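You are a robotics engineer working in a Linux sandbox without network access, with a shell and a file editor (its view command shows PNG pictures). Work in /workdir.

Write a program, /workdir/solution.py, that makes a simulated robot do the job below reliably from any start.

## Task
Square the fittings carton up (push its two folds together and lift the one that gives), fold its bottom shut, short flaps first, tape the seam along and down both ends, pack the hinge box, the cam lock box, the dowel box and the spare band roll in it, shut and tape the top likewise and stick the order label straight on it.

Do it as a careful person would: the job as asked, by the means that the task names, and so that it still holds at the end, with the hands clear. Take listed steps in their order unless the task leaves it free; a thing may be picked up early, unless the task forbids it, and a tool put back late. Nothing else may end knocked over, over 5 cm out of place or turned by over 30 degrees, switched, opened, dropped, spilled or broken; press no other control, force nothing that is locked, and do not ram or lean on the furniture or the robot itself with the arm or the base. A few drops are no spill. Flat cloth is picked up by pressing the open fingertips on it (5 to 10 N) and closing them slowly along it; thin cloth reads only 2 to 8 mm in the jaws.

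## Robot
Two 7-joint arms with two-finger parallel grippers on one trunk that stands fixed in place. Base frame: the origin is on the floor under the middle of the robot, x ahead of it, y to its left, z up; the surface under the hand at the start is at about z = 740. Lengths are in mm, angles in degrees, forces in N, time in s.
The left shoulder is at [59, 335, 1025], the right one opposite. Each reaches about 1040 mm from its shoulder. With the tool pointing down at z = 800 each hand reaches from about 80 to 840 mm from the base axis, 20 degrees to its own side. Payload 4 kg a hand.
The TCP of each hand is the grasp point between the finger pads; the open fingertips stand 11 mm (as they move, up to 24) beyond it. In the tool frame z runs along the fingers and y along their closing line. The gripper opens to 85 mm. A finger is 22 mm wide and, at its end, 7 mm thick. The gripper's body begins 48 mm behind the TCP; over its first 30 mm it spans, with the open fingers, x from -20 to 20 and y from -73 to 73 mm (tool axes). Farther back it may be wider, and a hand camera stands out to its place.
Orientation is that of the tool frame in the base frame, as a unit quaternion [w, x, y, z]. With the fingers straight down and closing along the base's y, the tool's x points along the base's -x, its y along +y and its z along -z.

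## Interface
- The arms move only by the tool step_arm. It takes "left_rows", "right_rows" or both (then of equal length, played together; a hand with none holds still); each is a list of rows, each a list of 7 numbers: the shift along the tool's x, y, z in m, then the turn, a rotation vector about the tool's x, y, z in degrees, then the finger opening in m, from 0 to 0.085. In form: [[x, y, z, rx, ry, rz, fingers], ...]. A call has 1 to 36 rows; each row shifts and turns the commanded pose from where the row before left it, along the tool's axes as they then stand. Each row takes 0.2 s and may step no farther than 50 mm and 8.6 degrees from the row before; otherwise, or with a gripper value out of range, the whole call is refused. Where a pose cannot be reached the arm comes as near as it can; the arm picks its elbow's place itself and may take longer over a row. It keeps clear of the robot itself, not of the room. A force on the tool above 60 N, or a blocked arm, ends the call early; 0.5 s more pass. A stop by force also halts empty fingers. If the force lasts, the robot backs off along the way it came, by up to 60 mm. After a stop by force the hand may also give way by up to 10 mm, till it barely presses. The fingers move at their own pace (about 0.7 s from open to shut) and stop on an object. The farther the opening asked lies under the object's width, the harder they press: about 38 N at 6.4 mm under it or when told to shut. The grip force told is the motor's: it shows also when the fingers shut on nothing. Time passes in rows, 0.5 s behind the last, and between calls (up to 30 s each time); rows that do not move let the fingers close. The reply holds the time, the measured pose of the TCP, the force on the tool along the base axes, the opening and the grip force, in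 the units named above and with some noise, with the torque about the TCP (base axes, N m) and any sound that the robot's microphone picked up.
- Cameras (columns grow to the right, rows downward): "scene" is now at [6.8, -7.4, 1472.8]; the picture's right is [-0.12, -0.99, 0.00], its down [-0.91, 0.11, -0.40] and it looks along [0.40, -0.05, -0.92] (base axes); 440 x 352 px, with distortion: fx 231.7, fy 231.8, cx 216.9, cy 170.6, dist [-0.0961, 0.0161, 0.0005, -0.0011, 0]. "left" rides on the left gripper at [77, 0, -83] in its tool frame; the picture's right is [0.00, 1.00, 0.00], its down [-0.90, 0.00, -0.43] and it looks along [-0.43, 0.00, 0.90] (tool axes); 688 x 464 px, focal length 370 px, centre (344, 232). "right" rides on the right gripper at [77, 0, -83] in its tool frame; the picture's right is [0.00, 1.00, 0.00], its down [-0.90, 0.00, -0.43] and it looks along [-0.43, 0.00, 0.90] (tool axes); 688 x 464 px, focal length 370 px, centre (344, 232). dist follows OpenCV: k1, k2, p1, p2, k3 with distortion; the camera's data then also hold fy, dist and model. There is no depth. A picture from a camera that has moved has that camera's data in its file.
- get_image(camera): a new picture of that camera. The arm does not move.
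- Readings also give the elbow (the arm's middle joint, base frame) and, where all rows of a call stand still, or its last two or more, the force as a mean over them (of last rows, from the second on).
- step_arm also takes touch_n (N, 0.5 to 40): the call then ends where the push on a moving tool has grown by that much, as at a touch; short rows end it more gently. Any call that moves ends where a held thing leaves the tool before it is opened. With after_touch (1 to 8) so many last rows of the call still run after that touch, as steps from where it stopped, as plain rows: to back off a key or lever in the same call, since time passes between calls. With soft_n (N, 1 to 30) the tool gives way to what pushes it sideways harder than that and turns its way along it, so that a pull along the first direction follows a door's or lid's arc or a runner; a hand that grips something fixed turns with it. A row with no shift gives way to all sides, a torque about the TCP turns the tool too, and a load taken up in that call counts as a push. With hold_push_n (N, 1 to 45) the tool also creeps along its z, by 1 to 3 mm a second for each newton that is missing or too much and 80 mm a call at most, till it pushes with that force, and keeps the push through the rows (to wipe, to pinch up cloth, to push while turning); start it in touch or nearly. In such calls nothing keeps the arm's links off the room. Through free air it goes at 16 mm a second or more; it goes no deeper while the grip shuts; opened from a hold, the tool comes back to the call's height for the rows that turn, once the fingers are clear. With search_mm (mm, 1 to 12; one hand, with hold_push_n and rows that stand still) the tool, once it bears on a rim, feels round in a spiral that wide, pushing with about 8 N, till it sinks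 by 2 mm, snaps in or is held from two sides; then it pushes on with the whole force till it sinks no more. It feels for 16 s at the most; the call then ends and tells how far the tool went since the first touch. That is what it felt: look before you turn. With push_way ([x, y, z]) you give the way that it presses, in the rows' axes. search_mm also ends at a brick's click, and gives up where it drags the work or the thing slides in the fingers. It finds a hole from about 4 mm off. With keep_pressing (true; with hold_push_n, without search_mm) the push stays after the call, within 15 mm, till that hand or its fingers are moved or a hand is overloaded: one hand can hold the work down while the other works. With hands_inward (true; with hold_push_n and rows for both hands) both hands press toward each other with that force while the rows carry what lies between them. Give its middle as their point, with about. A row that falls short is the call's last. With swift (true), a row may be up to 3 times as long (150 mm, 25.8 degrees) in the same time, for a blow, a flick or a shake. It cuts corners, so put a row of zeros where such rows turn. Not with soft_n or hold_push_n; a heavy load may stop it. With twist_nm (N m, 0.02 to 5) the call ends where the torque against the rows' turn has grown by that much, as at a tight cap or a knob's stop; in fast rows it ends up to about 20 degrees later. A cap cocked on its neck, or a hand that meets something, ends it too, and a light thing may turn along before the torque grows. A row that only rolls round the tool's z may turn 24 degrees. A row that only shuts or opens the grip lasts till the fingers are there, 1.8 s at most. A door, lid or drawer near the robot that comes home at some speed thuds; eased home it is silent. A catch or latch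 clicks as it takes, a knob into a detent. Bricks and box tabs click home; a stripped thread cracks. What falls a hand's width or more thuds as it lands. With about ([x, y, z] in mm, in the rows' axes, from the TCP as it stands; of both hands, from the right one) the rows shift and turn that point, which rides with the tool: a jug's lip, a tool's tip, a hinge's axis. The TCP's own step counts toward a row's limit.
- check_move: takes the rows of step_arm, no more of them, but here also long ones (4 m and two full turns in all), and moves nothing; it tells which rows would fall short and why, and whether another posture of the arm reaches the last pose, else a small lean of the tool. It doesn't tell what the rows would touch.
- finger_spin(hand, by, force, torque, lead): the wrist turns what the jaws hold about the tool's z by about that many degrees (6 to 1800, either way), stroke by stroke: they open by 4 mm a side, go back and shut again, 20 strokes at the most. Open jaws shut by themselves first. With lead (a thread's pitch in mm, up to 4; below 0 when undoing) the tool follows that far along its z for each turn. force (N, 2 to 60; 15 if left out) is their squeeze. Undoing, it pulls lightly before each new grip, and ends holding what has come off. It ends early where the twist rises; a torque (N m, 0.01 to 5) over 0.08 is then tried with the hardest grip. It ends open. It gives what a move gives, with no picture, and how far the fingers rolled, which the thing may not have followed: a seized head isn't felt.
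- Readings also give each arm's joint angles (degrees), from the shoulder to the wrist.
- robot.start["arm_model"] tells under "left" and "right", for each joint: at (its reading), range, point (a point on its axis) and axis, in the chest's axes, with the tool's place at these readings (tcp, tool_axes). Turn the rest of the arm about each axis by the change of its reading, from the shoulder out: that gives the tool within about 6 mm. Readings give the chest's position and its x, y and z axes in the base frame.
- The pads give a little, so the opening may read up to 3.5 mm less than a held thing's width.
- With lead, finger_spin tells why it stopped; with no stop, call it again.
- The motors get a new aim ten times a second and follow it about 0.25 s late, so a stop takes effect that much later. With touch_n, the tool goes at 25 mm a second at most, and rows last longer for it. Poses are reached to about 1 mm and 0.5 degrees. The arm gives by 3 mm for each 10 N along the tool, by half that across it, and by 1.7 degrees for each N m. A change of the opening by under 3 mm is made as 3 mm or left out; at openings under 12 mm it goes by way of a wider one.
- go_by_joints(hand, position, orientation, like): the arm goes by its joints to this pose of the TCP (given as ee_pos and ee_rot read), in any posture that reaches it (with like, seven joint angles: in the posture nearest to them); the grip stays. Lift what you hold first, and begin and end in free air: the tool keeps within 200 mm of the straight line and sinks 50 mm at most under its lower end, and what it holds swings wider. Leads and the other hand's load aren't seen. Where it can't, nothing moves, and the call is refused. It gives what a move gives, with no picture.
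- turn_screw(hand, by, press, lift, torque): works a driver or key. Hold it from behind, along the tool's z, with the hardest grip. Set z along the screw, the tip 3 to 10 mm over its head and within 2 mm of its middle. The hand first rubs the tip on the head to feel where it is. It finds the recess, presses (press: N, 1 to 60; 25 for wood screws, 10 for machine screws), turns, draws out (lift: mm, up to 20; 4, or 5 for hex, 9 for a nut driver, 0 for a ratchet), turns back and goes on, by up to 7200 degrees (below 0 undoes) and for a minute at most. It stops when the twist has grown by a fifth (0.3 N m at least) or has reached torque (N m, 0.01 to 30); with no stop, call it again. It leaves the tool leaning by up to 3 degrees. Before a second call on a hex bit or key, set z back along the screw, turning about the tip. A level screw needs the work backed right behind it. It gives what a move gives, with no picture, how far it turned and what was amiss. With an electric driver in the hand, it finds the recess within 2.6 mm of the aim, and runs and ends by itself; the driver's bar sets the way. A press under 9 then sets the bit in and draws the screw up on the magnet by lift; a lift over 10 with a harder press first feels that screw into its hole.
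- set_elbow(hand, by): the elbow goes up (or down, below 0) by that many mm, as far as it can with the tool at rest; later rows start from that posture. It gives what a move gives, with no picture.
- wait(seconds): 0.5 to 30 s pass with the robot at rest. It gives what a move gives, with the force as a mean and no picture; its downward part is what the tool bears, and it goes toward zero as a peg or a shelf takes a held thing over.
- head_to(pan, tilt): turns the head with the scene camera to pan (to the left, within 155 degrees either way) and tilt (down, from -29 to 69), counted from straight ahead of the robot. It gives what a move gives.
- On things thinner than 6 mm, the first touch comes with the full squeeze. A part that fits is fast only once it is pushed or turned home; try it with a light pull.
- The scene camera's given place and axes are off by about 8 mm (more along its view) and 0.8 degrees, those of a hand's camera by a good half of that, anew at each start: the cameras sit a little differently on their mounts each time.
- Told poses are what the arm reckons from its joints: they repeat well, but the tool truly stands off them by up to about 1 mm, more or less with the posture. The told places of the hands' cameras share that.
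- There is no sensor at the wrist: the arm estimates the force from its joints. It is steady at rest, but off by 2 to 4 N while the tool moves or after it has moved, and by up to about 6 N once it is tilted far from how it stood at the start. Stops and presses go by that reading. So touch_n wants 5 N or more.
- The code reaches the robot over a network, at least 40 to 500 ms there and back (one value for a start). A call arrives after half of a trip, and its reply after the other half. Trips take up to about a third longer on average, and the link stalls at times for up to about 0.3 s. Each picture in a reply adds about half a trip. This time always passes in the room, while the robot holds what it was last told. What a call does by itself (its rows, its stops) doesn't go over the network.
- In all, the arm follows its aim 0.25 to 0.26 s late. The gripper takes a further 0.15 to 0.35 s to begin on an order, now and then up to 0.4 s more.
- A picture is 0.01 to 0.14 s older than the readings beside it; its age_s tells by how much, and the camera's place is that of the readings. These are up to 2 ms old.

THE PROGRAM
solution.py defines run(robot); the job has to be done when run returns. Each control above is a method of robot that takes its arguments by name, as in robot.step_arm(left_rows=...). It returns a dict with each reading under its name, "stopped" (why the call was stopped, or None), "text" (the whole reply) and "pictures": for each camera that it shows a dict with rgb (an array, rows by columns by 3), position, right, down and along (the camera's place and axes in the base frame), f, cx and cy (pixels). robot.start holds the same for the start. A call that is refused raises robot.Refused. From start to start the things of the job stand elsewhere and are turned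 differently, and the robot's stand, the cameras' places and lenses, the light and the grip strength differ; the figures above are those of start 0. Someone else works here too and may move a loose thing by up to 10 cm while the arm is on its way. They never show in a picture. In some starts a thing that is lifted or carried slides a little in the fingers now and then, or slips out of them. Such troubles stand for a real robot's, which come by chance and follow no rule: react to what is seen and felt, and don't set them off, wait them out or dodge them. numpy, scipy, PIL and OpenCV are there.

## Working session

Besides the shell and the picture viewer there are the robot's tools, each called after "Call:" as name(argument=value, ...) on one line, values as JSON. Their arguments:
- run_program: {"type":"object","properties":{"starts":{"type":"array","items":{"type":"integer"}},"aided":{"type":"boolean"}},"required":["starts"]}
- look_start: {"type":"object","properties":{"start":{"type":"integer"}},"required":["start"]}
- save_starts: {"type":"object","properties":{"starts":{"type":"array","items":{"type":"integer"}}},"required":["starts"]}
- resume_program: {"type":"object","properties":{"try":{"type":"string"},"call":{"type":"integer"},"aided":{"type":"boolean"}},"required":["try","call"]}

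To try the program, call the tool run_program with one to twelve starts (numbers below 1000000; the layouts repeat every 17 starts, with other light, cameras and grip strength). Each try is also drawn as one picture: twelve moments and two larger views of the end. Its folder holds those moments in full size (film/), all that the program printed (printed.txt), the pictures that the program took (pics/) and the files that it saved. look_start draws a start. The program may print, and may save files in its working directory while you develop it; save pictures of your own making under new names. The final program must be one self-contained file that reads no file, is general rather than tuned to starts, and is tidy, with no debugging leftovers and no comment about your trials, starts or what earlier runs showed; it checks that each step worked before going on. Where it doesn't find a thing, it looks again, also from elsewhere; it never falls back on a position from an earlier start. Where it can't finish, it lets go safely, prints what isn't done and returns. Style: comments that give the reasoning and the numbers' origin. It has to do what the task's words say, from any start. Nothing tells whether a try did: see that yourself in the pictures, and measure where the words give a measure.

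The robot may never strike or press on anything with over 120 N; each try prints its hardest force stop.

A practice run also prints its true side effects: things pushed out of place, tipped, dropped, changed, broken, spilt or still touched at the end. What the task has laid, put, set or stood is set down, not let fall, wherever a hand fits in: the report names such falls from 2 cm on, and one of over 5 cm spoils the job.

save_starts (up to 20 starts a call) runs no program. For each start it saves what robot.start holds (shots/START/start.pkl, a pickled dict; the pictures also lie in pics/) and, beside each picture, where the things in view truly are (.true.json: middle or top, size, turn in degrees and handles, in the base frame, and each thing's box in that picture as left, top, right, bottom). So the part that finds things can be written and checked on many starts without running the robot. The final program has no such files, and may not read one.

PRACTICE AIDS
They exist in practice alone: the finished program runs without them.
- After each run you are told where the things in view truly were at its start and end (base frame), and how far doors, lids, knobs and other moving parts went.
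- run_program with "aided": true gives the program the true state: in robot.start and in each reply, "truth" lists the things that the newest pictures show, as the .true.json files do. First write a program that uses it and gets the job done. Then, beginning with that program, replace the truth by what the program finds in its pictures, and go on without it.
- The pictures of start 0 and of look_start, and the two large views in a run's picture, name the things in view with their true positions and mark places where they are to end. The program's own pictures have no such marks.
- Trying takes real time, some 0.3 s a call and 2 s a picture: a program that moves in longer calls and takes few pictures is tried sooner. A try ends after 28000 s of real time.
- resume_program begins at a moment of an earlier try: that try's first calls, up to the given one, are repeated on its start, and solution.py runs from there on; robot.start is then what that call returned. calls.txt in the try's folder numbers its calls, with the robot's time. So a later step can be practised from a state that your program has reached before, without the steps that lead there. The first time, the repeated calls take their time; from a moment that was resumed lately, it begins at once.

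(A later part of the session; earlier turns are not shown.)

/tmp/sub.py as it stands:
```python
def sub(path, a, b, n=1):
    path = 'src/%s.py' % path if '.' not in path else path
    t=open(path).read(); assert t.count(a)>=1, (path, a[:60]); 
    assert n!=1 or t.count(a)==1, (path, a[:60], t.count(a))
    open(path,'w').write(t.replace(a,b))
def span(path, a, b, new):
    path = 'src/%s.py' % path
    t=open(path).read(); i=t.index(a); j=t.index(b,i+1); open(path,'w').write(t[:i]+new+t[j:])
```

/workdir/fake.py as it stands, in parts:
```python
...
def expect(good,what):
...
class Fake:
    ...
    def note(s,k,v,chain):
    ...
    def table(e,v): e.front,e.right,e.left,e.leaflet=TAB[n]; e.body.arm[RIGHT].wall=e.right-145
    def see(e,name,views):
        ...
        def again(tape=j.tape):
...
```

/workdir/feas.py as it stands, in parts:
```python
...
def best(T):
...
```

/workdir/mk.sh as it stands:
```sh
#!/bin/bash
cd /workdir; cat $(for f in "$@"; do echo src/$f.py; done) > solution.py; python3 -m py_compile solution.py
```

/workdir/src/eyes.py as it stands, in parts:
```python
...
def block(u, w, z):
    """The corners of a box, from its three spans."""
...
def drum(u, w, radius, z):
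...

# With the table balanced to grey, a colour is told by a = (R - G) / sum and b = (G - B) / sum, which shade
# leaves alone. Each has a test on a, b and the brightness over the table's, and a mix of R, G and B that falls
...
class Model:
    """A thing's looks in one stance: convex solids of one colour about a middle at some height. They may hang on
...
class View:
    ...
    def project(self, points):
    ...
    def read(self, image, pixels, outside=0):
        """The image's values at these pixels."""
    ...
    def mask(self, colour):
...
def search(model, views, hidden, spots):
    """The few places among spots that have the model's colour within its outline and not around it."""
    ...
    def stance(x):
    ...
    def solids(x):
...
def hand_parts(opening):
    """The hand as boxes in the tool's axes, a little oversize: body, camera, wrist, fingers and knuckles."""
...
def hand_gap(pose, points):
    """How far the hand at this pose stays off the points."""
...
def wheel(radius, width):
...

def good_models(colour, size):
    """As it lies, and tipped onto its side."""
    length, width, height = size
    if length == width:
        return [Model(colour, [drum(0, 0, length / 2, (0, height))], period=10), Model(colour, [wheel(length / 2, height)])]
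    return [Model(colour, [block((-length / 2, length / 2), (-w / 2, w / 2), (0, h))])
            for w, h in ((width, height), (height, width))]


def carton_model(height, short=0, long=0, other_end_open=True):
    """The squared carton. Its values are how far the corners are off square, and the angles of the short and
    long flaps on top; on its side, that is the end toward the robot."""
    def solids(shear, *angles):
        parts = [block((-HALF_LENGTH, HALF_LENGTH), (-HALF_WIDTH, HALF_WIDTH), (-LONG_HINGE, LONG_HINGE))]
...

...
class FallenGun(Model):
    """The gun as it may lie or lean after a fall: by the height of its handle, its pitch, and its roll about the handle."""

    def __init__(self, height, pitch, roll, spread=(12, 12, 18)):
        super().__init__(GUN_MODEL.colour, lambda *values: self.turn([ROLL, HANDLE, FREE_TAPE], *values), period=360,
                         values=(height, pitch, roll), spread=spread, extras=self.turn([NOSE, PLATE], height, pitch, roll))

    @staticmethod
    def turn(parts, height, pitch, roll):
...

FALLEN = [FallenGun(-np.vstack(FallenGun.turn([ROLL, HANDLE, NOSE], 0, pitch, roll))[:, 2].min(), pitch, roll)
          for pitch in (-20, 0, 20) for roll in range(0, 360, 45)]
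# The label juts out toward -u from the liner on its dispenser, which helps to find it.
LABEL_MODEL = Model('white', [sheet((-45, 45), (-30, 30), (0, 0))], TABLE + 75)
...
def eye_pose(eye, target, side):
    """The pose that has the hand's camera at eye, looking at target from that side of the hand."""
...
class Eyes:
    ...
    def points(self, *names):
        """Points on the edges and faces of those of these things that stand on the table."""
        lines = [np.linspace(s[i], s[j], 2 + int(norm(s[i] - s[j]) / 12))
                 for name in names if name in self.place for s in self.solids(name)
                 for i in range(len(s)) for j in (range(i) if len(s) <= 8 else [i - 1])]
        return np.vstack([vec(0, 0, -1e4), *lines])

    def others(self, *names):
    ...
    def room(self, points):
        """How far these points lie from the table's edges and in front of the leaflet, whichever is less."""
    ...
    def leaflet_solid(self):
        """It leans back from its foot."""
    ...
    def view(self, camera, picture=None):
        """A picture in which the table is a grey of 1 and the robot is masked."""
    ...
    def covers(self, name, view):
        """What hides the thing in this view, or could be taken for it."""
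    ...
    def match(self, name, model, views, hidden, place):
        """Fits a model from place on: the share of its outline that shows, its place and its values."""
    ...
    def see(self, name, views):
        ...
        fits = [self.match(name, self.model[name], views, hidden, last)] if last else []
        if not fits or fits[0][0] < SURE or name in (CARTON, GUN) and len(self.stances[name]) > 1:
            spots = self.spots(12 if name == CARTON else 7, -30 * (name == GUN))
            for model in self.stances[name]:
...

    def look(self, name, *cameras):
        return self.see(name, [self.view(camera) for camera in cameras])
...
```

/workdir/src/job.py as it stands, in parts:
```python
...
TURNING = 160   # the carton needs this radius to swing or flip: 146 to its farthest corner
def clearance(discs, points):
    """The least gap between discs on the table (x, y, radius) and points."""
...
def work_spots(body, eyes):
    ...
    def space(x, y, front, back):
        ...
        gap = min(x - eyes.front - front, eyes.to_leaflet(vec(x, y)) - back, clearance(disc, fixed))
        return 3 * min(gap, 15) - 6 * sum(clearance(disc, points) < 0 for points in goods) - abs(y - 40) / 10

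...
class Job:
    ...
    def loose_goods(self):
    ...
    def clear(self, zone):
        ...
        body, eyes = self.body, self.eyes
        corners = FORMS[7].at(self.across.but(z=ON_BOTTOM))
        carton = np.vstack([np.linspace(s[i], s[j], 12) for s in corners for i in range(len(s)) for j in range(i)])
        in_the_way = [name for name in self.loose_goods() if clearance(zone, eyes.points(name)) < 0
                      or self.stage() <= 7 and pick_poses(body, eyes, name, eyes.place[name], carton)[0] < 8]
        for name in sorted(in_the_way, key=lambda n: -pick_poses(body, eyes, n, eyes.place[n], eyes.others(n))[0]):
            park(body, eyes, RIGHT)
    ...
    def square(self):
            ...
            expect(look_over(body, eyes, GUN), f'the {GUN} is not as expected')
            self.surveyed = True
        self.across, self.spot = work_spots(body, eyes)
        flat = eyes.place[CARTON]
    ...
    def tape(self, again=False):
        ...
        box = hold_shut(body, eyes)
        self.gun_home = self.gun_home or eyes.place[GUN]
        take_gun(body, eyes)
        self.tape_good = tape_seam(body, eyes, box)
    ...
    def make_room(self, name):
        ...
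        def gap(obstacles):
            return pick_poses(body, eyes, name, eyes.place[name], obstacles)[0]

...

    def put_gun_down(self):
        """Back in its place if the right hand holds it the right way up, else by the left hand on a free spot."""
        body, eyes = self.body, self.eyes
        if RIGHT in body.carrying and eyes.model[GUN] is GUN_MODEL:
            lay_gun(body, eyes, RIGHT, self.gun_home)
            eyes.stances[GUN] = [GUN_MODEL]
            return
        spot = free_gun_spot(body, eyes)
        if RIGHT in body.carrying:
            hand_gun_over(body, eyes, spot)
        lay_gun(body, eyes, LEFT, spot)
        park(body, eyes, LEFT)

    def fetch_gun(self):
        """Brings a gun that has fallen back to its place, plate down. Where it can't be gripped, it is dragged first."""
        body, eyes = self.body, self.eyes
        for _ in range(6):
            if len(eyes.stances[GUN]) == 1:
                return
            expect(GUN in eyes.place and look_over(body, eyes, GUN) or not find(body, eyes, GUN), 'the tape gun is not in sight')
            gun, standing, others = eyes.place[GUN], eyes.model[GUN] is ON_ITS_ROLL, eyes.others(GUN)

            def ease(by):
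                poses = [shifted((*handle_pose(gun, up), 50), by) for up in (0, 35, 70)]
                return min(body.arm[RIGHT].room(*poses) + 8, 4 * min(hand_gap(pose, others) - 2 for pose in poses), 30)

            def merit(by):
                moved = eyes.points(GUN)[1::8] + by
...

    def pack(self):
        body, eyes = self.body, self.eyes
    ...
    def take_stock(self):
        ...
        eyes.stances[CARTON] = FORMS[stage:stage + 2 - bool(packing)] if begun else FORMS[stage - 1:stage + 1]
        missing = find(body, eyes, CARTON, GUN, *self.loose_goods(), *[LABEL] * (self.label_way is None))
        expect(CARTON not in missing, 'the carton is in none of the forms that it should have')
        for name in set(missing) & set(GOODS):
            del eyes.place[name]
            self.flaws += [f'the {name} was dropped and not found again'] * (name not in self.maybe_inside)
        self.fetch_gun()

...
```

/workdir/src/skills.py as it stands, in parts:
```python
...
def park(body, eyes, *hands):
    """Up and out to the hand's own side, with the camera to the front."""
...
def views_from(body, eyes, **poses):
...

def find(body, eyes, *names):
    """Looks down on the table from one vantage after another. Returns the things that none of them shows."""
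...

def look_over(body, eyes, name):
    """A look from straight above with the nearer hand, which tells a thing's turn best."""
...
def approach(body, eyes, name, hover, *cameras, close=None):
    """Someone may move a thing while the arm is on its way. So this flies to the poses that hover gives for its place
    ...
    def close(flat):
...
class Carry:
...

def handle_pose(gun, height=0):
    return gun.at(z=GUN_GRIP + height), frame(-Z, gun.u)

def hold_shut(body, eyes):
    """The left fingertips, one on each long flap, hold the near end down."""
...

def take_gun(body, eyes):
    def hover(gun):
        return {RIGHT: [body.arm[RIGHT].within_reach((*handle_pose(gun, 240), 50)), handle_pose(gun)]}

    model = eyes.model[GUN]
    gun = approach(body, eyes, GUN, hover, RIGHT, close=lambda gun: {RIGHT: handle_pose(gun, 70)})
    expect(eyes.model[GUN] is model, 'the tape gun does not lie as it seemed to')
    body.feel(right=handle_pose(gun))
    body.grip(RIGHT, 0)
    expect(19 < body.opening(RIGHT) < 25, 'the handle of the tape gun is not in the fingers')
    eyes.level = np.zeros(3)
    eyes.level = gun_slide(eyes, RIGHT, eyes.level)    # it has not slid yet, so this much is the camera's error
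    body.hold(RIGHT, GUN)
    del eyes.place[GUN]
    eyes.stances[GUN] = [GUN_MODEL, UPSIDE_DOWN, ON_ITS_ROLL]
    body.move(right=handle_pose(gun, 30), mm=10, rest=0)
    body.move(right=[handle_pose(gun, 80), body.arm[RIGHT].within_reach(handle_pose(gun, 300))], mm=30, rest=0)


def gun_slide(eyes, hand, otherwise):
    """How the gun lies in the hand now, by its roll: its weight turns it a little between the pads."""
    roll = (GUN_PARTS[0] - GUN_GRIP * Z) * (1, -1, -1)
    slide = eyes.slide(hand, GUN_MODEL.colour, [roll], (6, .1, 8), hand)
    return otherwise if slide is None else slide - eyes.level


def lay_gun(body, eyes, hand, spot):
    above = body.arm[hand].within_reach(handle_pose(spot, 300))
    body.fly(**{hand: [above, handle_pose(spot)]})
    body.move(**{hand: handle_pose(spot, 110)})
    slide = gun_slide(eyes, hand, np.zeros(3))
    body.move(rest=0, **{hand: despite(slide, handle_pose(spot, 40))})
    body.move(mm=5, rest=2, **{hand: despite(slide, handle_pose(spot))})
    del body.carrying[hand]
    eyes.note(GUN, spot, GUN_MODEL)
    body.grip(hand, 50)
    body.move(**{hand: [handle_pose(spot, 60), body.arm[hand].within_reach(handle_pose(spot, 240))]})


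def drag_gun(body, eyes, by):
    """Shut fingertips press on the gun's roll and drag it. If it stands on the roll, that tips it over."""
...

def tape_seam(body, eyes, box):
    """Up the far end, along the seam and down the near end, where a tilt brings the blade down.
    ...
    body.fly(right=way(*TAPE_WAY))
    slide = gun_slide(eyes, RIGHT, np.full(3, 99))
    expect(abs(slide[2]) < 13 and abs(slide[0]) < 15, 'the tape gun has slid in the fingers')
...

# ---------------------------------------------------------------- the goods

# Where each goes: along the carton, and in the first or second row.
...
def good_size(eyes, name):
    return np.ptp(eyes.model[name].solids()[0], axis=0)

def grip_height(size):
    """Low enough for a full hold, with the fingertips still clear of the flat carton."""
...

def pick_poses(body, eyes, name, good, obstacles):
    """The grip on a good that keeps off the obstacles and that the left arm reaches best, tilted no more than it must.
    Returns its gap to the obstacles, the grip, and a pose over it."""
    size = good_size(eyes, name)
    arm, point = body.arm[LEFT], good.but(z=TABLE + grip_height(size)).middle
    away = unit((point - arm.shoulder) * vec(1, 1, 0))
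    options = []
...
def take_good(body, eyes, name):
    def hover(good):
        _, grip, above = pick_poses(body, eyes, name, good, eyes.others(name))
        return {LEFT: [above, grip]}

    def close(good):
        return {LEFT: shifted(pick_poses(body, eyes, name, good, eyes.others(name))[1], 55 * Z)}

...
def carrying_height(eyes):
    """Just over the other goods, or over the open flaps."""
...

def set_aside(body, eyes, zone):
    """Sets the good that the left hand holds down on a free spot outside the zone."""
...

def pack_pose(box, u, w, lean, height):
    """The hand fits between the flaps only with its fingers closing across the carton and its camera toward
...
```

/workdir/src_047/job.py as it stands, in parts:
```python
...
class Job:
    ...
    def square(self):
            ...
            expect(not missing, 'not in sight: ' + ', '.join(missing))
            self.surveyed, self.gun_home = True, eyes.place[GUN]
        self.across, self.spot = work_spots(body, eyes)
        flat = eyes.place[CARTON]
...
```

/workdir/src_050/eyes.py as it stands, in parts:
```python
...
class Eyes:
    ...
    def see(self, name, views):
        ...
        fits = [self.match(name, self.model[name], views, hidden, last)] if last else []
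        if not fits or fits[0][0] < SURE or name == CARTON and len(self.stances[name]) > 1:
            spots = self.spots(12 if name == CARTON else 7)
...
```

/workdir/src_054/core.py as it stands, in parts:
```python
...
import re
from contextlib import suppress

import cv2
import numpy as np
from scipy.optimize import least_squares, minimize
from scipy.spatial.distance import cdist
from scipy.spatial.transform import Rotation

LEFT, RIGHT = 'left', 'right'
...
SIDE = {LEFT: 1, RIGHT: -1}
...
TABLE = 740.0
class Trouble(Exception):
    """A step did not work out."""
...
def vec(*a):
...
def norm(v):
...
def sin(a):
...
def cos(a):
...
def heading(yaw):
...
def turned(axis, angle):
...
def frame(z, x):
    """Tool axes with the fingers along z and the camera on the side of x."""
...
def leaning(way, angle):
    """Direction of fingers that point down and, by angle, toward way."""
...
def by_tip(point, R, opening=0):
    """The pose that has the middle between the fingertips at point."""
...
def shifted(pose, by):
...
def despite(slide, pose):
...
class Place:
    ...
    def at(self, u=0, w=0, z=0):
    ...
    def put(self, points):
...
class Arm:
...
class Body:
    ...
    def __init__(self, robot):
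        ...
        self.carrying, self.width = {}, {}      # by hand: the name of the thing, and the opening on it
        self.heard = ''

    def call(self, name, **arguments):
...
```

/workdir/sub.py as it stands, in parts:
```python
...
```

View /workdir/v/a.png

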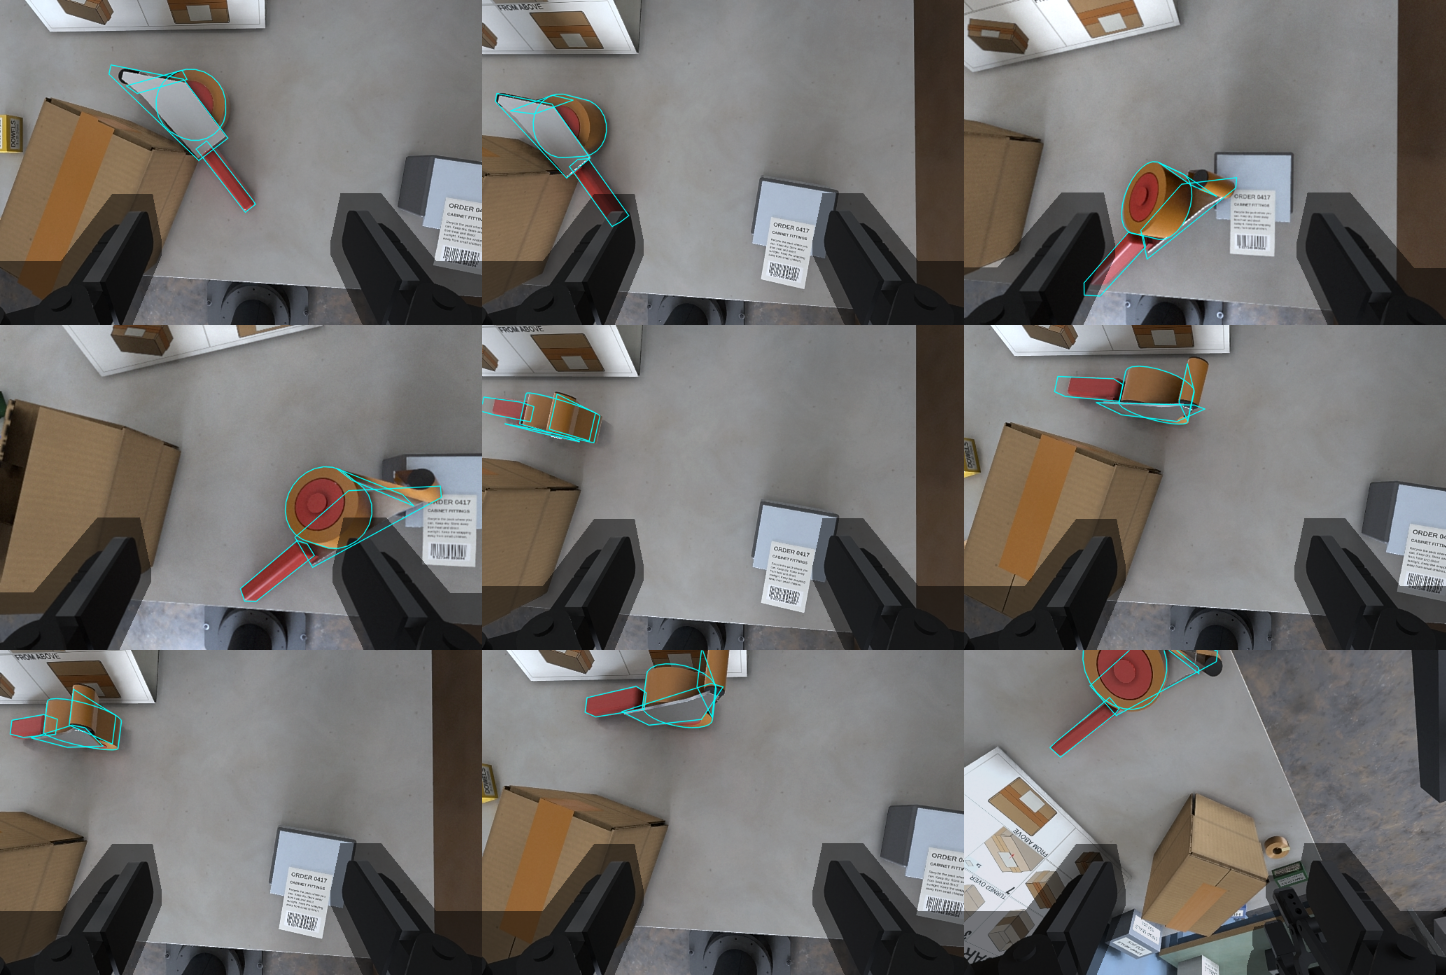

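```bash
cd /workdir && cat > ed.py <<'E'
from sub import *
# ---- eyes
span('eyes', 'def good_models', 'def carton_model', '''def good_models(colour, size):
    """As it lies, tipped onto its side, and on top of something else."""
    length, width, height = size
    if length == width:
        flat, tipped, period = drum(0, 0, length / 2, (0, height)), wheel(length / 2, height), 10
    else:
        flat, tipped = (block((-length / 2, length / 2), (-w / 2, w / 2), (0, h)) for w, h in ((width, height), (height, width)))
        period = 180
    return [Model(colour, [flat], period=period), Model(colour, [tipped]),
            Model(colour, lambda lift: [flat + lift * Z], period=period, values=(25,), spread=(5,))]


''')
sub('eyes', '''    def __init__(self, height, pitch, roll, spread=(12, 12, 18)):
        super().__init__(GUN_MODEL.colour, lambda *values: self.turn([ROLL, HANDLE, FREE_TAPE], *values), period=360,
                         values=(height, pitch, roll), spread=spread, extras=self.turn([NOSE, PLATE], height, pitch, roll))
''', '''    def __init__(self, *stance):
        super().__init__(GUN_MODEL.colour, lambda *values: self.turn([ROLL, HANDLE, FREE_TAPE], *values), period=360,
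                         values=stance, spread=(12, 12, 18), extras=self.turn([NOSE, PLATE], *stance))

    @classmethod
    def on_table(cls, pitch, roll):
        return cls(-np.vstack(cls.turn([ROLL, HANDLE, NOSE], 0, pitch, roll))[:, 2].min(), pitch, roll)
''')
span('eyes', '''

FALLEN = [''', '# The label juts', '\n\n')
sub('eyes', "name in (CARTON, GUN) and len(self.stances[name]) > 1:", "name == CARTON and len(self.stances[name]) > 1:")
sub('eyes', "spots = self.spots(12 if name == CARTON else 7, -30 * (name == GUN))", "spots = self.spots(12 if name == CARTON else 7, -10)")
sub('eyes', '''    def look(self, name, *cameras):''', '''    def reddest(self, views):
        """Roughly where the gun is, as nothing else on the table is red. None if it does not show."""
        spots = self.spots(8, -40)
        points = np.c_[spots, np.full(len(spots), TABLE + 35)]
        red = sum(v.read(cv2.blur(v.mask('red') * (1 - self.covers(GUN, v)), (9, 9)), v.project(points)) for v in views)
        return points[red.argmax()] if red.max() > .6 else None

    def see_fallen_gun(self, views, near):
        hidden, spots = [self.covers(GUN, v) for v in views], near[:2] + np.mgrid[-130:131:13, -130:131:13].reshape(2, -1).T
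        models = [FallenGun.on_table(pitch, roll) for pitch in (-20, 0, 20) for roll in range(0, 360, 45)]
        fits = [self.match(GUN, model, views, hidden, place) for model in models for place in search(model, views, hidden, spots)[:2]]
        share, place, _, values = max(fits, default=(0, None, None, None), key=lambda f: f[0])
        if share > SEEN:
            self.note(GUN, place, FallenGun(*values))
        return share > SEEN

    def look(self, name, *cameras):''')
sub('eyes', '''        lines = [np.linspace(s[i], s[j], 2 + int(norm(s[i] - s[j]) / 12))
                 for name in names if name in self.place for s in self.solids(name)
                 for i in range(len(s)) for j in (range(i) if len(s) <= 8 else [i - 1])]
        return np.vstack([vec(0, 0, -1e4), *lines])
''', '''        return np.vstack([vec(0, 0, -1e4), *[dots(s) for name in names if name in self.place for s in self.solids(name)]])
''')
sub('eyes', '''# With the table balanced to grey''', '''def dots(solid):
    """Points 12 mm apart on the lines between a solid's corners; of a round one, along its rims."""
    return np.vstack([np.linspace(a, b, 2 + int(norm(a - b) / 12))
                      for i, a in enumerate(solid) for b in (solid[:i] if len(solid) <= 8 else [solid[i - 1]])])


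# With the table balanced to grey''')
# ---- skills
span('skills', 'def find(body', 'def look_over', '''def vantages(body, eyes):
    """Views down on the table, from one pair of places after another."""
    for ahead, aside in ((230, 370), (200, 170), (370, 280), (90, 280)):
        eye = {h: vec(eyes.front + ahead, (eyes.left + eyes.right) / 2 + SIDE[h] * aside, TABLE + 450)
               for h in HANDS if h not in body.carrying}
        yield views_from(body, eyes, **{h: eye_pose(e, e - Z - SIDE[h] * .15 * Y, X) for h, e in eye.items()}) + [eyes.view(SCENE)]


def find(body, eyes, *names):
    """Looks for these things all over the table. Returns those that are not found."""
    for views in vantages(body, eyes):
        names = [name for name in names if not eyes.see(name, views)]
        if not names:
            break
    return [name for name in names if not (name in eyes.place and look_over(body, eyes, name))]


''')
span('skills', 'def handle_pose', 'def hold_shut', '''class Grasp:
    """How a hand holds the gun: that many quarter turns round the handle from the roll's side,
    pitched toward the nose, and set back from the roll."""

    def __init__(self, quarter=0, pitch=0, back=0):
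        self.quarter, self.pitch = quarter, pitch
        self.axes = turned(X, 90 * quarter) @ turned(Y, pitch) @ frame(-Z, X)
        self.point = -back * X - 7.5 * self.axes[:, 2]      # the fingertips then just pass the handle

    def pose(self, gun, height=HANDLE_AXIS, pitch=0, roll=0):
        """The hand's pose for the gun at this place and in this stance."""
        R = turned(Z, gun.yaw) @ turned(Y, pitch) @ turned(X, roll)
        return gun.at(z=height) + R @ self.point, R @ self.axes

    def laying(self, gun, height=0):
        """Held by the side, it is let go 40 degrees short of flat, where the hand is still clear of the table."""
        return shifted(self.pose(gun, *FallenGun.on_table(0, (0, -40, 0, 40)[self.quarter]).values), height * Z)


USUAL = Grasp()


''')
span('skills', 'def take_gun', 'def tape_seam', '''def take_gun(body, eyes):
    def hover(gun):
        return {RIGHT: [body.arm[RIGHT].within_reach((*USUAL.laying(gun, 240), 50)), USUAL.laying(gun)]}

    gun = approach(body, eyes, GUN, hover, RIGHT, close=lambda gun: {RIGHT: USUAL.laying(gun, 70)})
    body.feel(right=USUAL.laying(gun))
    body.grip(RIGHT, 0)
    expect(19 < body.opening(RIGHT) < 25, 'the handle of the tape gun is not in the fingers')
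    eyes.level = np.zeros(3)
    eyes.level = gun_slide(eyes, eyes.level)    # it has not slid yet, so this much is the camera's error
    lift_gun(body, eyes, RIGHT, USUAL)


def lift_gun(body, eyes, hand, grasp):
    body.hold(hand, GUN)
    body.grasp, pose = grasp, body.aim[hand]
    del eyes.place[GUN]
    body.move(mm=10, rest=0, **{hand: shifted(pose, 30 * Z)})
    body.move(mm=30, rest=0, **{hand: [shifted(pose, 80 * Z), body.arm[hand].within_reach(shifted(pose, 300 * Z))]})


def gun_slide(eyes, otherwise):
    """How the gun lies in the right hand now, by its roll: its weight turns it a little between the pads."""
    slide = eyes.slide(RIGHT, GUN_MODEL.colour, [(ROLL - HANDLE_AXIS * Z - USUAL.point) @ USUAL.axes], (6, .1, 8), RIGHT)
    return otherwise if slide is None else slide - eyes.level


def lay_gun(body, eyes, hand, spot):
    arm, grasp = body.arm[hand], body.grasp
    body.fly(**{hand: [arm.within_reach(grasp.laying(spot, 300)), grasp.laying(spot)]})
    body.move(**{hand: grasp.laying(spot, 110)})
    slide = gun_slide(eyes, np.zeros(3)) if grasp is USUAL else np.zeros(3)
    body.move(rest=0, **{hand: despite(slide, grasp.laying(spot, 40))})
    body.move(mm=5, rest=2, **{hand: despite(slide, grasp.laying(spot))})
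    del body.carrying[hand]
    eyes.note(GUN, spot, GUN_MODEL)
    body.grip(hand, 50)
    off = shifted(grasp.laying(spot), -60 * body.aim[hand][1][:, 2])
    body.move(**{hand: [off, arm.within_reach(shifted(off, 180 * Z))]})


''')
sub('skills', "slide = gun_slide(eyes, RIGHT, np.full(3, 99))", "slide = gun_slide(eyes, np.full(3, 99))")
sub('skills', '''# ---------------------------------------------------------------- the goods
''', '''# ---------------------------------------------------------------- a gun that has fallen

SET_BACK = 30       # of the grip on it: clear of the plate, and with room for the other hand


def find_fallen_gun(body, eyes):
    """Two views from over it and apart tell how it lies."""
    eyes.place.pop(GUN, None)
    for k, views in enumerate(vantages(body, eyes)):
        point = eyes.reddest(views)
        if point is not None:
            hand = LEFT if point[1] > 150 else RIGHT
            park(body, eyes, *set(HANDS) - {hand})
            for side in (-1, 1):
                eye = point + 110 * side * heading(90 + 35 * k) + (-40, 0, 370)
                views += views_from(body, eyes, **{hand: eye_pose(eye, point - 30 * X, X)})
            if eyes.see_fallen_gun(views[-3:], point):
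                return
    raise Trouble('the tape gun is not in sight')


def table_gap(pose):
    return (pose[0] + hand_parts(pose[2]).reshape(-1, 3) @ pose[1].T)[:, 2].min() - TABLE


def pick_gun_up(body, eyes):
    """Takes the handle by whichever two faces and with whichever hand will do best. Returns whether it holds it."""
    gun, (height, pitch, roll) = eyes.place[GUN], eyes.model[GUN].values
    roll_, _, *rest = eyes.solids(GUN)
    obstacles = np.vstack([eyes.others(GUN)[::2], dots(eyes.leaflet_solid())])
    own = np.vstack([dots(s) for s in (roll_, *rest)])
    options = []
    # The jaws right a handle that they meet askew.
    for quarter, lean, askew in product(range(4), range(-40, 41, 10), range(-30, 31, 15)):
        grasp = Grasp(quarter, lean, SET_BACK)
        grip = (*grasp.pose(gun, height, pitch, roll + askew), 46)
        if grip[1][2, 2] < -cos(50) and (quarter != 2 or abs(lean) <= 20):
            back = shifted(grip, -50 * grip[1][:, 2])
            gap = min(table_gap(grip), hand_gap(grip, own), *[hand_gap(p, obstacles) for p in (grip, back, shifted(back, 70 * Z))])
            cost = abs(askew) / 3 + abs(lean) / 5 + (0, 10, 20, 10)[quarter] + 30 * (1 + grip[1][2, 2])
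            for hand in HANDS:
                ease = min(4 * gap, body.arm[hand].room(grip, back))
                options.append((3 * min(ease, 16) - cost - 10 * (hand == LEFT), ease, hand, grasp, grip, back))
    _, ease, hand, grasp, grip, back = max(options, key=lambda option: option[0])
    if ease < -8:
        return False
    park(body, eyes, *set(HANDS) - {hand})
    above = body.arm[hand].within_reach(shifted(back, 200 * Z))
    body.fly(**{hand: [above, back, grip]})
    if not body.move(mm=5, touch=12, **{hand: [body.arm[hand].within_reach(shifted(back, 70 * Z)), back, grip]}):
        body.grip(hand, 0)
        if abs(body.opening(hand) - (22, 28)[grasp.quarter % 2]) < 4:
            lift_gun(body, eyes, hand, grasp)
            return True
        body.grip(hand, grip[2])
    body.move(mm=20, **{hand: [shifted(back, max(0, body.aim[hand][0][2] - back[0][2]) * Z), above]})
    return False


def drag_gun(body, eyes):
    """Shut fingertips press on its roll and drag it off what is in the way."""
    roll, gun = eyes.solids(GUN)[0], eyes.points(GUN)[1::6]
    top, obstacles = vec(*roll.mean(0)[:2], roll[:, 2].max()), np.vstack([eyes.others(GUN)[::2], dots(eyes.leaflet_solid())])

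    def freedom(by):
        gaps = [cdist(gun + f * by, obstacles).min() for f in (.3, .6, 1)]
        return sum(min(gap, 60) for gap in gaps) + 3 * min(eyes.room(top + by) - 110, 0) - norm(by) / 10

    def poses(way, lean):
        R = frame(leaning(heading(way), lean), heading(way))
        return [by_tip(top + shift + 8 * sin(lean) * Z, R) for shift in (140 * Z, 15 * Z, -8 * Z, by - 8 * Z, by + 140 * Z)]

    def merit(option):
        way = poses(*option[1:])
        return min(body.arm[option[0]].room(*way), 20) + 3 * min(10, *[hand_gap(p, obstacles) for p in way]) - option[2] / 10

    by = max((far * heading(way) for far in (60, 110) for way in range(0, 360, 30)), key=freedom)
    hand, *option = max(product(HANDS, range(-90, 91, 30), (15, 30, 45)), key=merit)
    high, near, down, end, away = poses(*option)
    park(body, eyes, *set(HANDS) - {hand})
    body.fly(**{hand: [body.arm[hand].within_reach(shifted(high, 100 * Z)), down, end]})
    body.feel(**{hand: [high, near]})
    body.move(mm=6, **{hand: [down, end]})
    body.move(**{hand: [away, body.arm[hand].within_reach(shifted(away, 100 * Z))]})


def free_gun_spot(body, eyes, hand):
    """A place right of the carton where this hand can lay the gun down and the right one can take it."""
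    others = np.vstack([eyes.others()[::2], dots(eyes.leaflet_solid())])

    def reach(gun):
        return min(body.arm[hand].room(body.grasp.laying(gun, 110)), body.arm[RIGHT].room(USUAL.laying(gun, 70)), 15)

    def merit(gun):
        outline = gun.put(np.vstack([ROLL[:24:2], np.linspace((-115, 0, 0), (190, -30, 0), 12)]))
        gap = min(cdist(outline[:, :2], others[:, :2]).min() - 10, eyes.room(outline[:12]).min() - 30,
                  *[hand_gap((*body.grasp.laying(gun, up), 50), others) for up in (0, 80)])
        return 2 * min(gap, 25) + reach(gun) - abs(gun.yaw) / 10

    spots = [Place(*spot, TABLE, yaw) for spot in eyes.spots(35, 20) for yaw in (-60, -30, 0, 30)
             if spot[1] < eyes.place[CARTON].middle[1] - 100]
    return max(sorted(spots, key=lambda gun: min(reach(gun), 0), reverse=True)[:400], key=merit)


def hand_gun_over(body, eyes, giver):
    """A hand that holds the gun by the plate's side lets it hang nose down, right of the carton, for the other hand."""
    taker, grasp = (set(HANDS) - {giver}).pop(), Grasp(0, -body.grasp.pitch)
    hanging = Place(550, eyes.place[CARTON].middle[1] - 220, TABLE, 90 * SIDE[taker]), 370, 90, 0
    taken = (*grasp.pose(*hanging), 50)
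    body.fly(**{giver: body.grasp.pose(*hanging)})
    body.fly(**{taker: [shifted(taken, -110 * taken[1][:, 2]), taken]})
    body.feel(**{taker: taken})
    body.grip(taker, 0)
    expect(19 < body.opening(taker) < 25, f'the {taker} hand has missed the handle')
    body.hold(taker, body.carrying.pop(giver))
    body.grasp = grasp
    body.grip(giver, 50)
    body.shift(mm=15, **{giver: 110 * taken[1][:, 2]})
    park(body, eyes, giver)
    return taker


# ---------------------------------------------------------------- the goods
''')
sub('skills', '''    roll_, _, *rest = eyes.solids(GUN)
''', '')
sub('skills', "own = np.vstack([dots(s) for s in (roll_, *rest)])", "own = np.vstack([dots(gun.put(s)) for s in FallenGun.turn([ROLL, PLATE, NOSE], height, pitch, roll)])")
sub('skills', "return np.ptp(eyes.model[name].solids()[0], axis=0)", "return np.ptp(eyes.model[name].solids(*eyes.model[name].values)[0], axis=0)")
sub('skills', '''def pick_poses(body, eyes, name, good, obstacles):''', '''def pick_poses(body, eyes, name, obstacles):''')
sub('skills', '''    size = good_size(eyes, name)
    arm, point = body.arm[LEFT], good.but(z=TABLE + grip_height(size)).middle
''', '''    good, size = eyes.place[name], good_size(eyes, name)
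    arm, point = body.arm[LEFT], good.but(z=eyes.solids(name)[0][:, 2].min() + grip_height(size)).middle
''')
sub('skills', '''    def hover(good):
        _, grip, above = pick_poses(body, eyes, name, good, eyes.others(name))''', '''    def hover(_):
        _, grip, above = pick_poses(body, eyes, name, eyes.others(name))''')
sub('skills', '''    def close(good):
        return {LEFT: shifted(pick_poses(body, eyes, name, good, eyes.others(name))[1], 55 * Z)}''', '''    def close(_):
        return {LEFT: shifted(pick_poses(body, eyes, name, eyes.others(name))[1], 55 * Z)}''')
span('skills', 'def set_aside', 'def pack_pose', '''def footprint(size):
    """Points under a good, and under the fingers that take it."""
    grid = np.mgrid[-1:1:9j, -1:1:5j, :1].reshape(3, -1).T
    return grid * size / 2, np.vstack([grid[::2] * (12, 9, 0) + side * (size[1] / 2 + 13) * Y for side in (-1, 1)])


def set_aside(body, eyes, zone):
    """Sets the good that the left hand holds down outside the zone, where it and its neighbours can be taken again.

    Spots are filled from the front, since there may be only a strip for all four."""
    name, arm = body.carrying[LEFT], body.arm[LEFT]
    eyes.model[name] = eyes.stances[name][0] if len(eyes.model[name].values) else eyes.model[name]
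    under, fingers = footprint(good_size(eyes, name))
    things = eyes.others(name)[::2]
    grips = [eyes.place[other].put(footprint(good_size(eyes, other))[1]) for other in GOODS if other in eyes.place and other != name]
    to_things, to_grips = (KDTree(points[:, :2]) for points in (things, np.vstack([things, *grips])))

    def merit(spot):
        own = spot.put(under)
        gap = min(to_grips.query(own[:, :2])[0].min() - 5, to_things.query(spot.put(fingers)[:, :2])[0].min())
        edge, reach = eyes.room(own).min(), arm.room((spot.at(z=100), frame(-Z, X)))
        return (30 * min(gap, 9) + min(gap, 20) + 3 * min(clearance(zone, own), 15) + 3 * min(edge, 0) + min(edge, 45) / 2
                + min(reach + 90, 0) * 3 + min(reach, 10) / 3 - spot.middle[0] / 15 - abs(spot.yaw) / 20)

    spots = [Place(*spot, TABLE, yaw) for spot in eyes.spots(12, 25) for yaw in (0, 90)
             if spot[1] > eyes.place[CARTON].middle[1] + 150]
    spots.sort(key=merit)
    for _ in range(3):
        spot = spots[-1]
        eyes.note(name, spot)
        _, (point, R, opening), above = pick_poses(body, eyes, name, things)
        body.fly(left=[arm.within_reach((point + carrying_height(eyes) * Z, R)), (point, R)])
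        body.move(left=arm.within_reach((point + 80 * Z, R)))
        if not body.move(left=(point + 12 * Z, R), mm=5, touch=12) and body.lag(LEFT)[2] < 6:
            break
        body.move(left=arm.within_reach((point + 85 * Z, R)))
        spots = [other for other in spots if norm(other.middle - spot.middle) > 70]
    body.move(left=(point, R), mm=5, rest=2)
    del body.carrying[LEFT]
    body.grip(LEFT, opening)
    body.move(left=[(point + 55 * Z, R), above[:2]])


''')
sub('core', "from contextlib import suppress\n", "from contextlib import suppress\nfrom itertools import product\n")
sub('core', "from scipy.optimize import least_squares, minimize\n", "from scipy.optimize import least_squares\nfrom scipy.spatial import KDTree\n")
sub('core', "        self.heard = ''\n", "        self.grasp, self.heard = None, ''       # how the gun is held; the sounds of late\n")
# ---- job
sub('job', "pick_poses(body, eyes, name, eyes.place[name], carton)", "pick_poses(body, eyes, name, carton)")
sub('job', "pick_poses(body, eyes, n, eyes.place[n], eyes.others(n))", "pick_poses(body, eyes, n, eyes.others(n))")
sub('job', "pick_poses(body, eyes, name, eyes.place[name], obstacles)", "pick_poses(body, eyes, name, obstacles)")
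sub('job', '''        corners = FORMS[7].at(self.across.but(z=ON_BOTTOM))
        carton = np.vstack([np.linspace(s[i], s[j], 12) for s in corners for i in range(len(s)) for j in range(i)])
''', '''        carton = np.vstack([dots(s) for s in FORMS[7].at(self.across.but(z=ON_BOTTOM))])
''')
sub('job', "        self.gun_home = self.gun_home or eyes.place[GUN]\n", "")
sub('job', "            self.surveyed = True\n", "            self.surveyed, self.gun_home = True, eyes.place[GUN]\n")
span('job', '    def put_gun_down', '    def pack(self)', '''    def put_gun_down(self):
        """Back in its place if the right hand holds it the right way up; else plate down on a free spot, to be taken anew."""
        body, eyes = self.body, self.eyes
        hand = LEFT if body.carrying.get(LEFT) == GUN else RIGHT
        if body.grasp.quarter == 2:
            hand = hand_gun_over(body, eyes, hand)
        if hand == RIGHT and body.grasp.quarter == 0 and body.arm[hand].room(body.grasp.laying(self.gun_home, 110)) > -10:
            lay_gun(body, eyes, hand, self.gun_home)
        else:
            lay_gun(body, eyes, hand, free_gun_spot(body, eyes, hand))
            del eyes.place[GUN]
            park(body, eyes, hand)

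    def fetch_gun(self):
        """Brings a gun that has fallen back to its place. Where it can't be gripped, it is dragged first."""
        body, eyes = self.body, self.eyes
        for _ in range(6):
            if GUN in eyes.place and eyes.model[GUN] is GUN_MODEL:
                return
            find_fallen_gun(body, eyes)
            if pick_gun_up(body, eyes):
                self.put_gun_down()
            else:
                drag_gun(body, eyes)
        raise Trouble('the tape gun is not back in its place')

''')
sub('job', '''        missing = find(body, eyes, CARTON, GUN, *self.loose_goods(), *[LABEL] * (self.label_way is None))
        expect(CARTON not in missing, 'the carton is in none of the forms that it should have')
        for name in set(missing) & set(GOODS):
            del eyes.place[name]
            self.flaws += [f'the {name} was dropped and not found again'] * (name not in self.maybe_inside)
''', '''        gun = [GUN] * (GUN in eyes.place and eyes.model[GUN] is GUN_MODEL)
        missing = find(body, eyes, CARTON, *gun, *self.loose_goods(), *[LABEL] * (self.label_way is None))
        expect(CARTON not in missing, 'the carton is in none of the forms that it should have')
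        for name in set(missing) - {LABEL}:
            del eyes.place[name]
            self.flaws += [f'the {name} was dropped and not found again'] * (name in GOODS and name not in self.maybe_inside)
''')
sub('job', '''        return 3 * min(gap, 15) - 6 * sum(clearance(disc, points) < 0 for points in goods) - abs(y - 40) / 10''',
'''        narrow = max(0, y + TURNING + 200 - eyes.left)      # the strip that is left for them
        return 3 * min(gap, 15) - 6 * sum(clearance(disc, points) < 0 for points in goods) - abs(y - 40) / 10 - narrow / 2''')
E
python3 ed.py && ./mk.sh core eyes skills job && cat fake.py | head -120; grep -n "minimize\|GUN_GRIP\|GUN_PARTS\|handle_pose" src/{core,eyes,skills,job,dbg}.py fake.py
```

```text
import os,sys,json,pickle,time; os.environ['OMP_NUM_THREADS']='1'; os.environ['OPENBLAS_NUM_THREADS']='1'
SRC=[(f,open('/workdir/src/%s.py'%f).read()) for f in ('core','eyes','skills','job')]
for f,t in SRC: exec(compile(t,f,'exec'))
TAB=json.load(open('/workdir/tables.json'))
_expect=expect
def expect(good,what):
    if not good and any(k in what for k in ('room','sight')): print('   EXPECT',what)
def world(s):
    th={}
    for c in ['scene','right','left']:
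        for t in json.load(open(f'/workdir/shots/{s}/pics/000_{c}.true.json'))['things']: th[t['name']]=t
    if s in (4,9): th['red tape gun']={'centre':{4:[711,-133,769],9:[663,-151,769]}[s],'yaw':{4:-5,9:-9}[s]}
    P=lambda n:Place(*th[n]['centre'],th[n]['yaw'])
    c=P('fittings carton'); g=P('red tape gun'); l=P('order label')
    return {CARTON:Place(*c.at(75),c.yaw),GUN:Place(*g.at(-39,-18.4),g.yaw),LABEL:l.but(yaw=l.yaw+90),**{n:P(n) for n in GOODS}}
def spheres(p,R,g,P,held):
    t=tip_length(g); s=[(x,y*(g/2+3.5),t-4,4) for x in(-7,7) for y in(-1,1)]
    s+=[(x,y*(32+g*.55),-22,7) for x in(-8,8) for y in(-1,1)]+[(x,y*(48+g*.18),-70,10) for x in(-10,10) for y in(-1,1)]
    s+=[(0,0,-115,38),(0,0,-150,42),(0,0,-200,44),(0,0,-255,44),(0,0,-308,48),(80,0,-98,17),(-41,0,-100,14),(68,25,-150,20),(68,-25,-150,20)]
    if held==GUN: s+=[(80+30*cos(a),-27+30*sin(a),6,24) for a in range(0,360,60)]+[(183,32,8,13),(165,5,8,10),(-100,0,8,12),(-50,0,8,12)]
    s=np.array(s); c=p+s[:,:3]@R.T
    fa=np.array([P[5]+(P[3]-P[5])*f for f in(.25,.5,.75,1)])
    return np.vstack([c,fa]),np.r_[s[:,3],[48]*4]
class Fake:
    class Refused(Exception): pass
    def __init__(s,n):
        s.start=pickle.load(open(f'/workdir/shots/{n}/start.pkl','rb'))
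        s.A={h:Arm(s.start['arm_model'][h],vec(*s.start['chest position'])) for h in HANDS}
        s.q={h:vec(*s.start[h+'_joint angles']) for h in HANDS}; s.g={h:85 for h in HANDS}
        s.c={h:s.A[h].forward(s.q[h])[:2] for h in HANDS}; s.bad={}; s.first={}; s.t=0; s.nj=0; s.n=0
        s.start.update(s.rep())
    def where(s):
        fr=sys._getframe(2); chain=[]
        while fr and fr.f_code.co_name!='run': chain.append((fr.f_code.co_name,fr.f_lineno)); fr=fr.f_back
        return chain
    def note(s,k,v,chain):
        c=[x for x in chain if x[0] not in('call','move','shift','grip','fly','feel','step_arm','approach','views_from')][0]
        k=s.first.setdefault((s.job.stage(),c[0],k[:7]),'%d.%s:%d %s'%(s.job.stage(),c[0][:9],c[1],k))
        if abs(v)>abs(s.bad.get(k,0)): s.bad[k]=int(v)
    def rep(s):
        o={'stopped':None,'text':'heard: rip rip rip rip snap'}; s.n+=1
        for h in HANDS:
            p,R=s.c[h]; x,y,z,w=Rotation.from_matrix(R).as_quat()
            o.update({h+'_ee_pos':p,h+'_ee_rot':[w,x,y,z],h+'_joint angles':s.q[h],h+'_opening':s.g[h],h+'_grip_force':20*(h in s.job.body.carrying) if hasattr(s,'job') else 0})
        return o
    def wait(s,seconds): s.t+=seconds; return s.rep()
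    def head_to(s,**k): return s.rep()
    def go_by_joints(s,hand,position,orientation,like): s.q[hand]=vec(*like); s.t+=2; s.nj+=1; return s.rep()
    def step_arm(s,touch_n=None,**kw):
        chain=s.where(); names=[c[0] for c in chain]; e=s.job.eyes; held=s.job.body.carrying
        flying='fly' in names or 'feel' in names and 'put_good' not in names and 'drag' not in names and 'fold_long_flaps' not in names
        n=len(next(iter(kw.values()))); s.t+=.2*n+.8
        ob={k:e.points(k) for k in e.place if k not in held.values() and (k!=CARTON or flying)}
        ob['leaf']=np.vstack([np.linspace(a,b,25) for a,b in zip(*[np.linspace(vec(x,y,TABLE),vec(x+95,y,TABLE+265),15) for x,y in e.leaflet])])
        if 'take_gun' in names or 'lay_gun' in names: ob.pop(GUN,None)
        for k in range(n):
            for h in HANDS:
                if h+'_rows' not in kw: continue
                r=np.array(kw[h+'_rows'][k]); p,R=s.c[h]
                assert norm(r[:3])<=.05 and norm(r[3:6])<=8.6
                s.c[h]=(p+R@r[:3]*1000,R@matrix(np.radians(r[3:6]))); s.g[h]=r[6]*1000
            if k%2 and k<n-1: continue
            S={}
            for h in HANDS:
                if h+'_rows' in kw:
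                    s.q[h],er=s.A[h].follow(s.q[h],s.c[h])
                    if er>8: s.note(h[0]+' miss q'+''.join(str(i+1) for i in np.where(abs(s.q[h]-s.A[h].middle)>s.A[h].limit-s.A[h].middle-1)[0]),er,chain)
                p,R,P,_=s.A[h].forward(s.q[h]); S[h]=c,r=spheres(p,R,s.g[h],P,held.get(h))
                if h+'_rows' not in kw: continue
                if (c[:,2]-r).min()<TABLE-3 and held.get(h)!=GUN: s.note(h[0]+' table',(c[:,2]-r).min()-TABLE,chain)
                if (c[:,1]-r).min()<e.right-145+10: s.note(h[0]+' wall',(c[:,1]-r).min()-e.right+145,chain)
                for n_,pts in ob.items():
                    if n_ in GOODS and ('take_good' in names) and norm(e.place[n_].middle[:2]-p[:2])<20 or n_==LABEL and 'take_label' in names and h==LEFT: continue
                    D=(cdist(c,pts)-r[:,None]).min(1); d=D.min()
                    if d<(6 if n_==CARTON else 2): s.note(h[0]+' '+n_[:5]+'#%d'%D.argmin(),d-.99 if d<0 else d+1,chain)
            d=(cdist(S[LEFT][0],S[RIGHT][0])-S[LEFT][1][:,None]-S[RIGHT][1]).min()
            if d<8: s.note('hands',d-.99 if d<0 else d+1,chain)
        if os.environ.get('V') and str(s.job.stage()) in os.environ['V'].split(','):
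            for h in os.environ.get('H','left').split():
                if h+'_rows' in kw: sys.stdout.write('%s %s %s room %d sw %d\n'%([x for x in chain if x[0] not in('call','move','step_arm')][:3],np.int32(s.c[h][0]),np.int32(s.q[h]),s.A[h].room(s.c[h]),s.A[h].swivel(s.q[h]))); sys.stdout.flush()
        return s.rep()
def one(n):
    W=world(n); f=Fake(n); t0=time.process_time(); out=[]
    def table(e,v): e.front,e.right,e.left,e.leaflet=TAB[n]; e.body.arm[RIGHT].wall=e.right-145
    def see(e,name,views):
        if name not in e.place: e.note(name,W[name])
        return True
    Eyes.view=lambda e,c:None; Eyes.find_table=table; Eyes.see=see; Eyes.calibrate=lambda e,v:True; Eyes.slide=lambda *a:np.zeros(3)
    g=globals(); g['bare_seam']=lambda b,e:(b.fly(left=b.arm[LEFT].within_reach(eye_pose(e.place[CARTON].facing(0).at(-210,20,270),e.place[CARTON].facing(0).at(-90,0,40),e.place[CARTON].facing(0).w))),(0,0))[1]; g['find_label']=lambda b,e:(b.fly(right=b.arm[RIGHT].within_reach(eye_pose(e.place[CARTON].at(z=380),e.place[CARTON].middle,X))),label_place(e.place[CARTON]))[1]; g['print']=lambda *a:out.append(' '.join(a)) if 'packed' not in a[0] else 0
    Body.lag=lambda b,h:np.zeros(3)
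    for k in ('drag','set_aside'):
        def w(b,e,x,k=k,fn=g.setdefault('_'+k,g[k])):
            if k=='drag': out.append('D(%d,%d,%d)'%(*(x.middle-e.place[CARTON].middle)[:2],x.yaw-e.place[CARTON].yaw)); fn(b,e,x)
            else: nm=b.carrying[LEFT]; fn(b,e,x); out.append('%s(%d,%d)'%(nm[:3],*e.place[nm].middle[:2]))
        g[k]=w
    f.job=j=Job(f)
    if os.environ.get('GUN'):
        def again(tape=j.tape):
            tape(); e=j.eyes; park(j.body,e,LEFT); e.stances[GUN]=[GUN_MODEL,UPSIDE_DOWN]; e.note(GUN,e.place[GUN],UPSIDE_DOWN); j.fetch_gun(); j.labelled=True
        j.steps[4]=('tape',again)
        fs=g.setdefault('_fs',g['free_gun_spot']); g['free_gun_spot']=lambda b,e:(lambda p:(out.append('G(%d,%d,%d)'%(*p.middle[:2],p.yaw)),p)[1])(fs(b,e))
    j.run()
    return '%d a(%d,%d) s(%d,%d|%d) %s t%d j%d n%d cpu%d :: '%(n,*j.across.middle[:2],*j.spot.middle[:2],j.spot.yaw,' '.join(out),f.t,f.nj,f.n,time.process_time()-t0)+'; '.join('%s %d'%kv for kv in f.bad.items())
# the fake has no contact, so pressing on is left out
SRC_SK=dict(SRC)['skills'].replace('miss = np.clip(wanted','miss = 0 * np.clip(wanted'); exec(compile(SRC_SK,'skills','exec'))
if __name__=='__main__':
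    from multiprocessing import Pool
    for r in Pool(2).imap(one,[int(a) for a in sys.argv[1:]] or range(17)): print(r[:int(os.environ.get('W',700))],flush=True)
```

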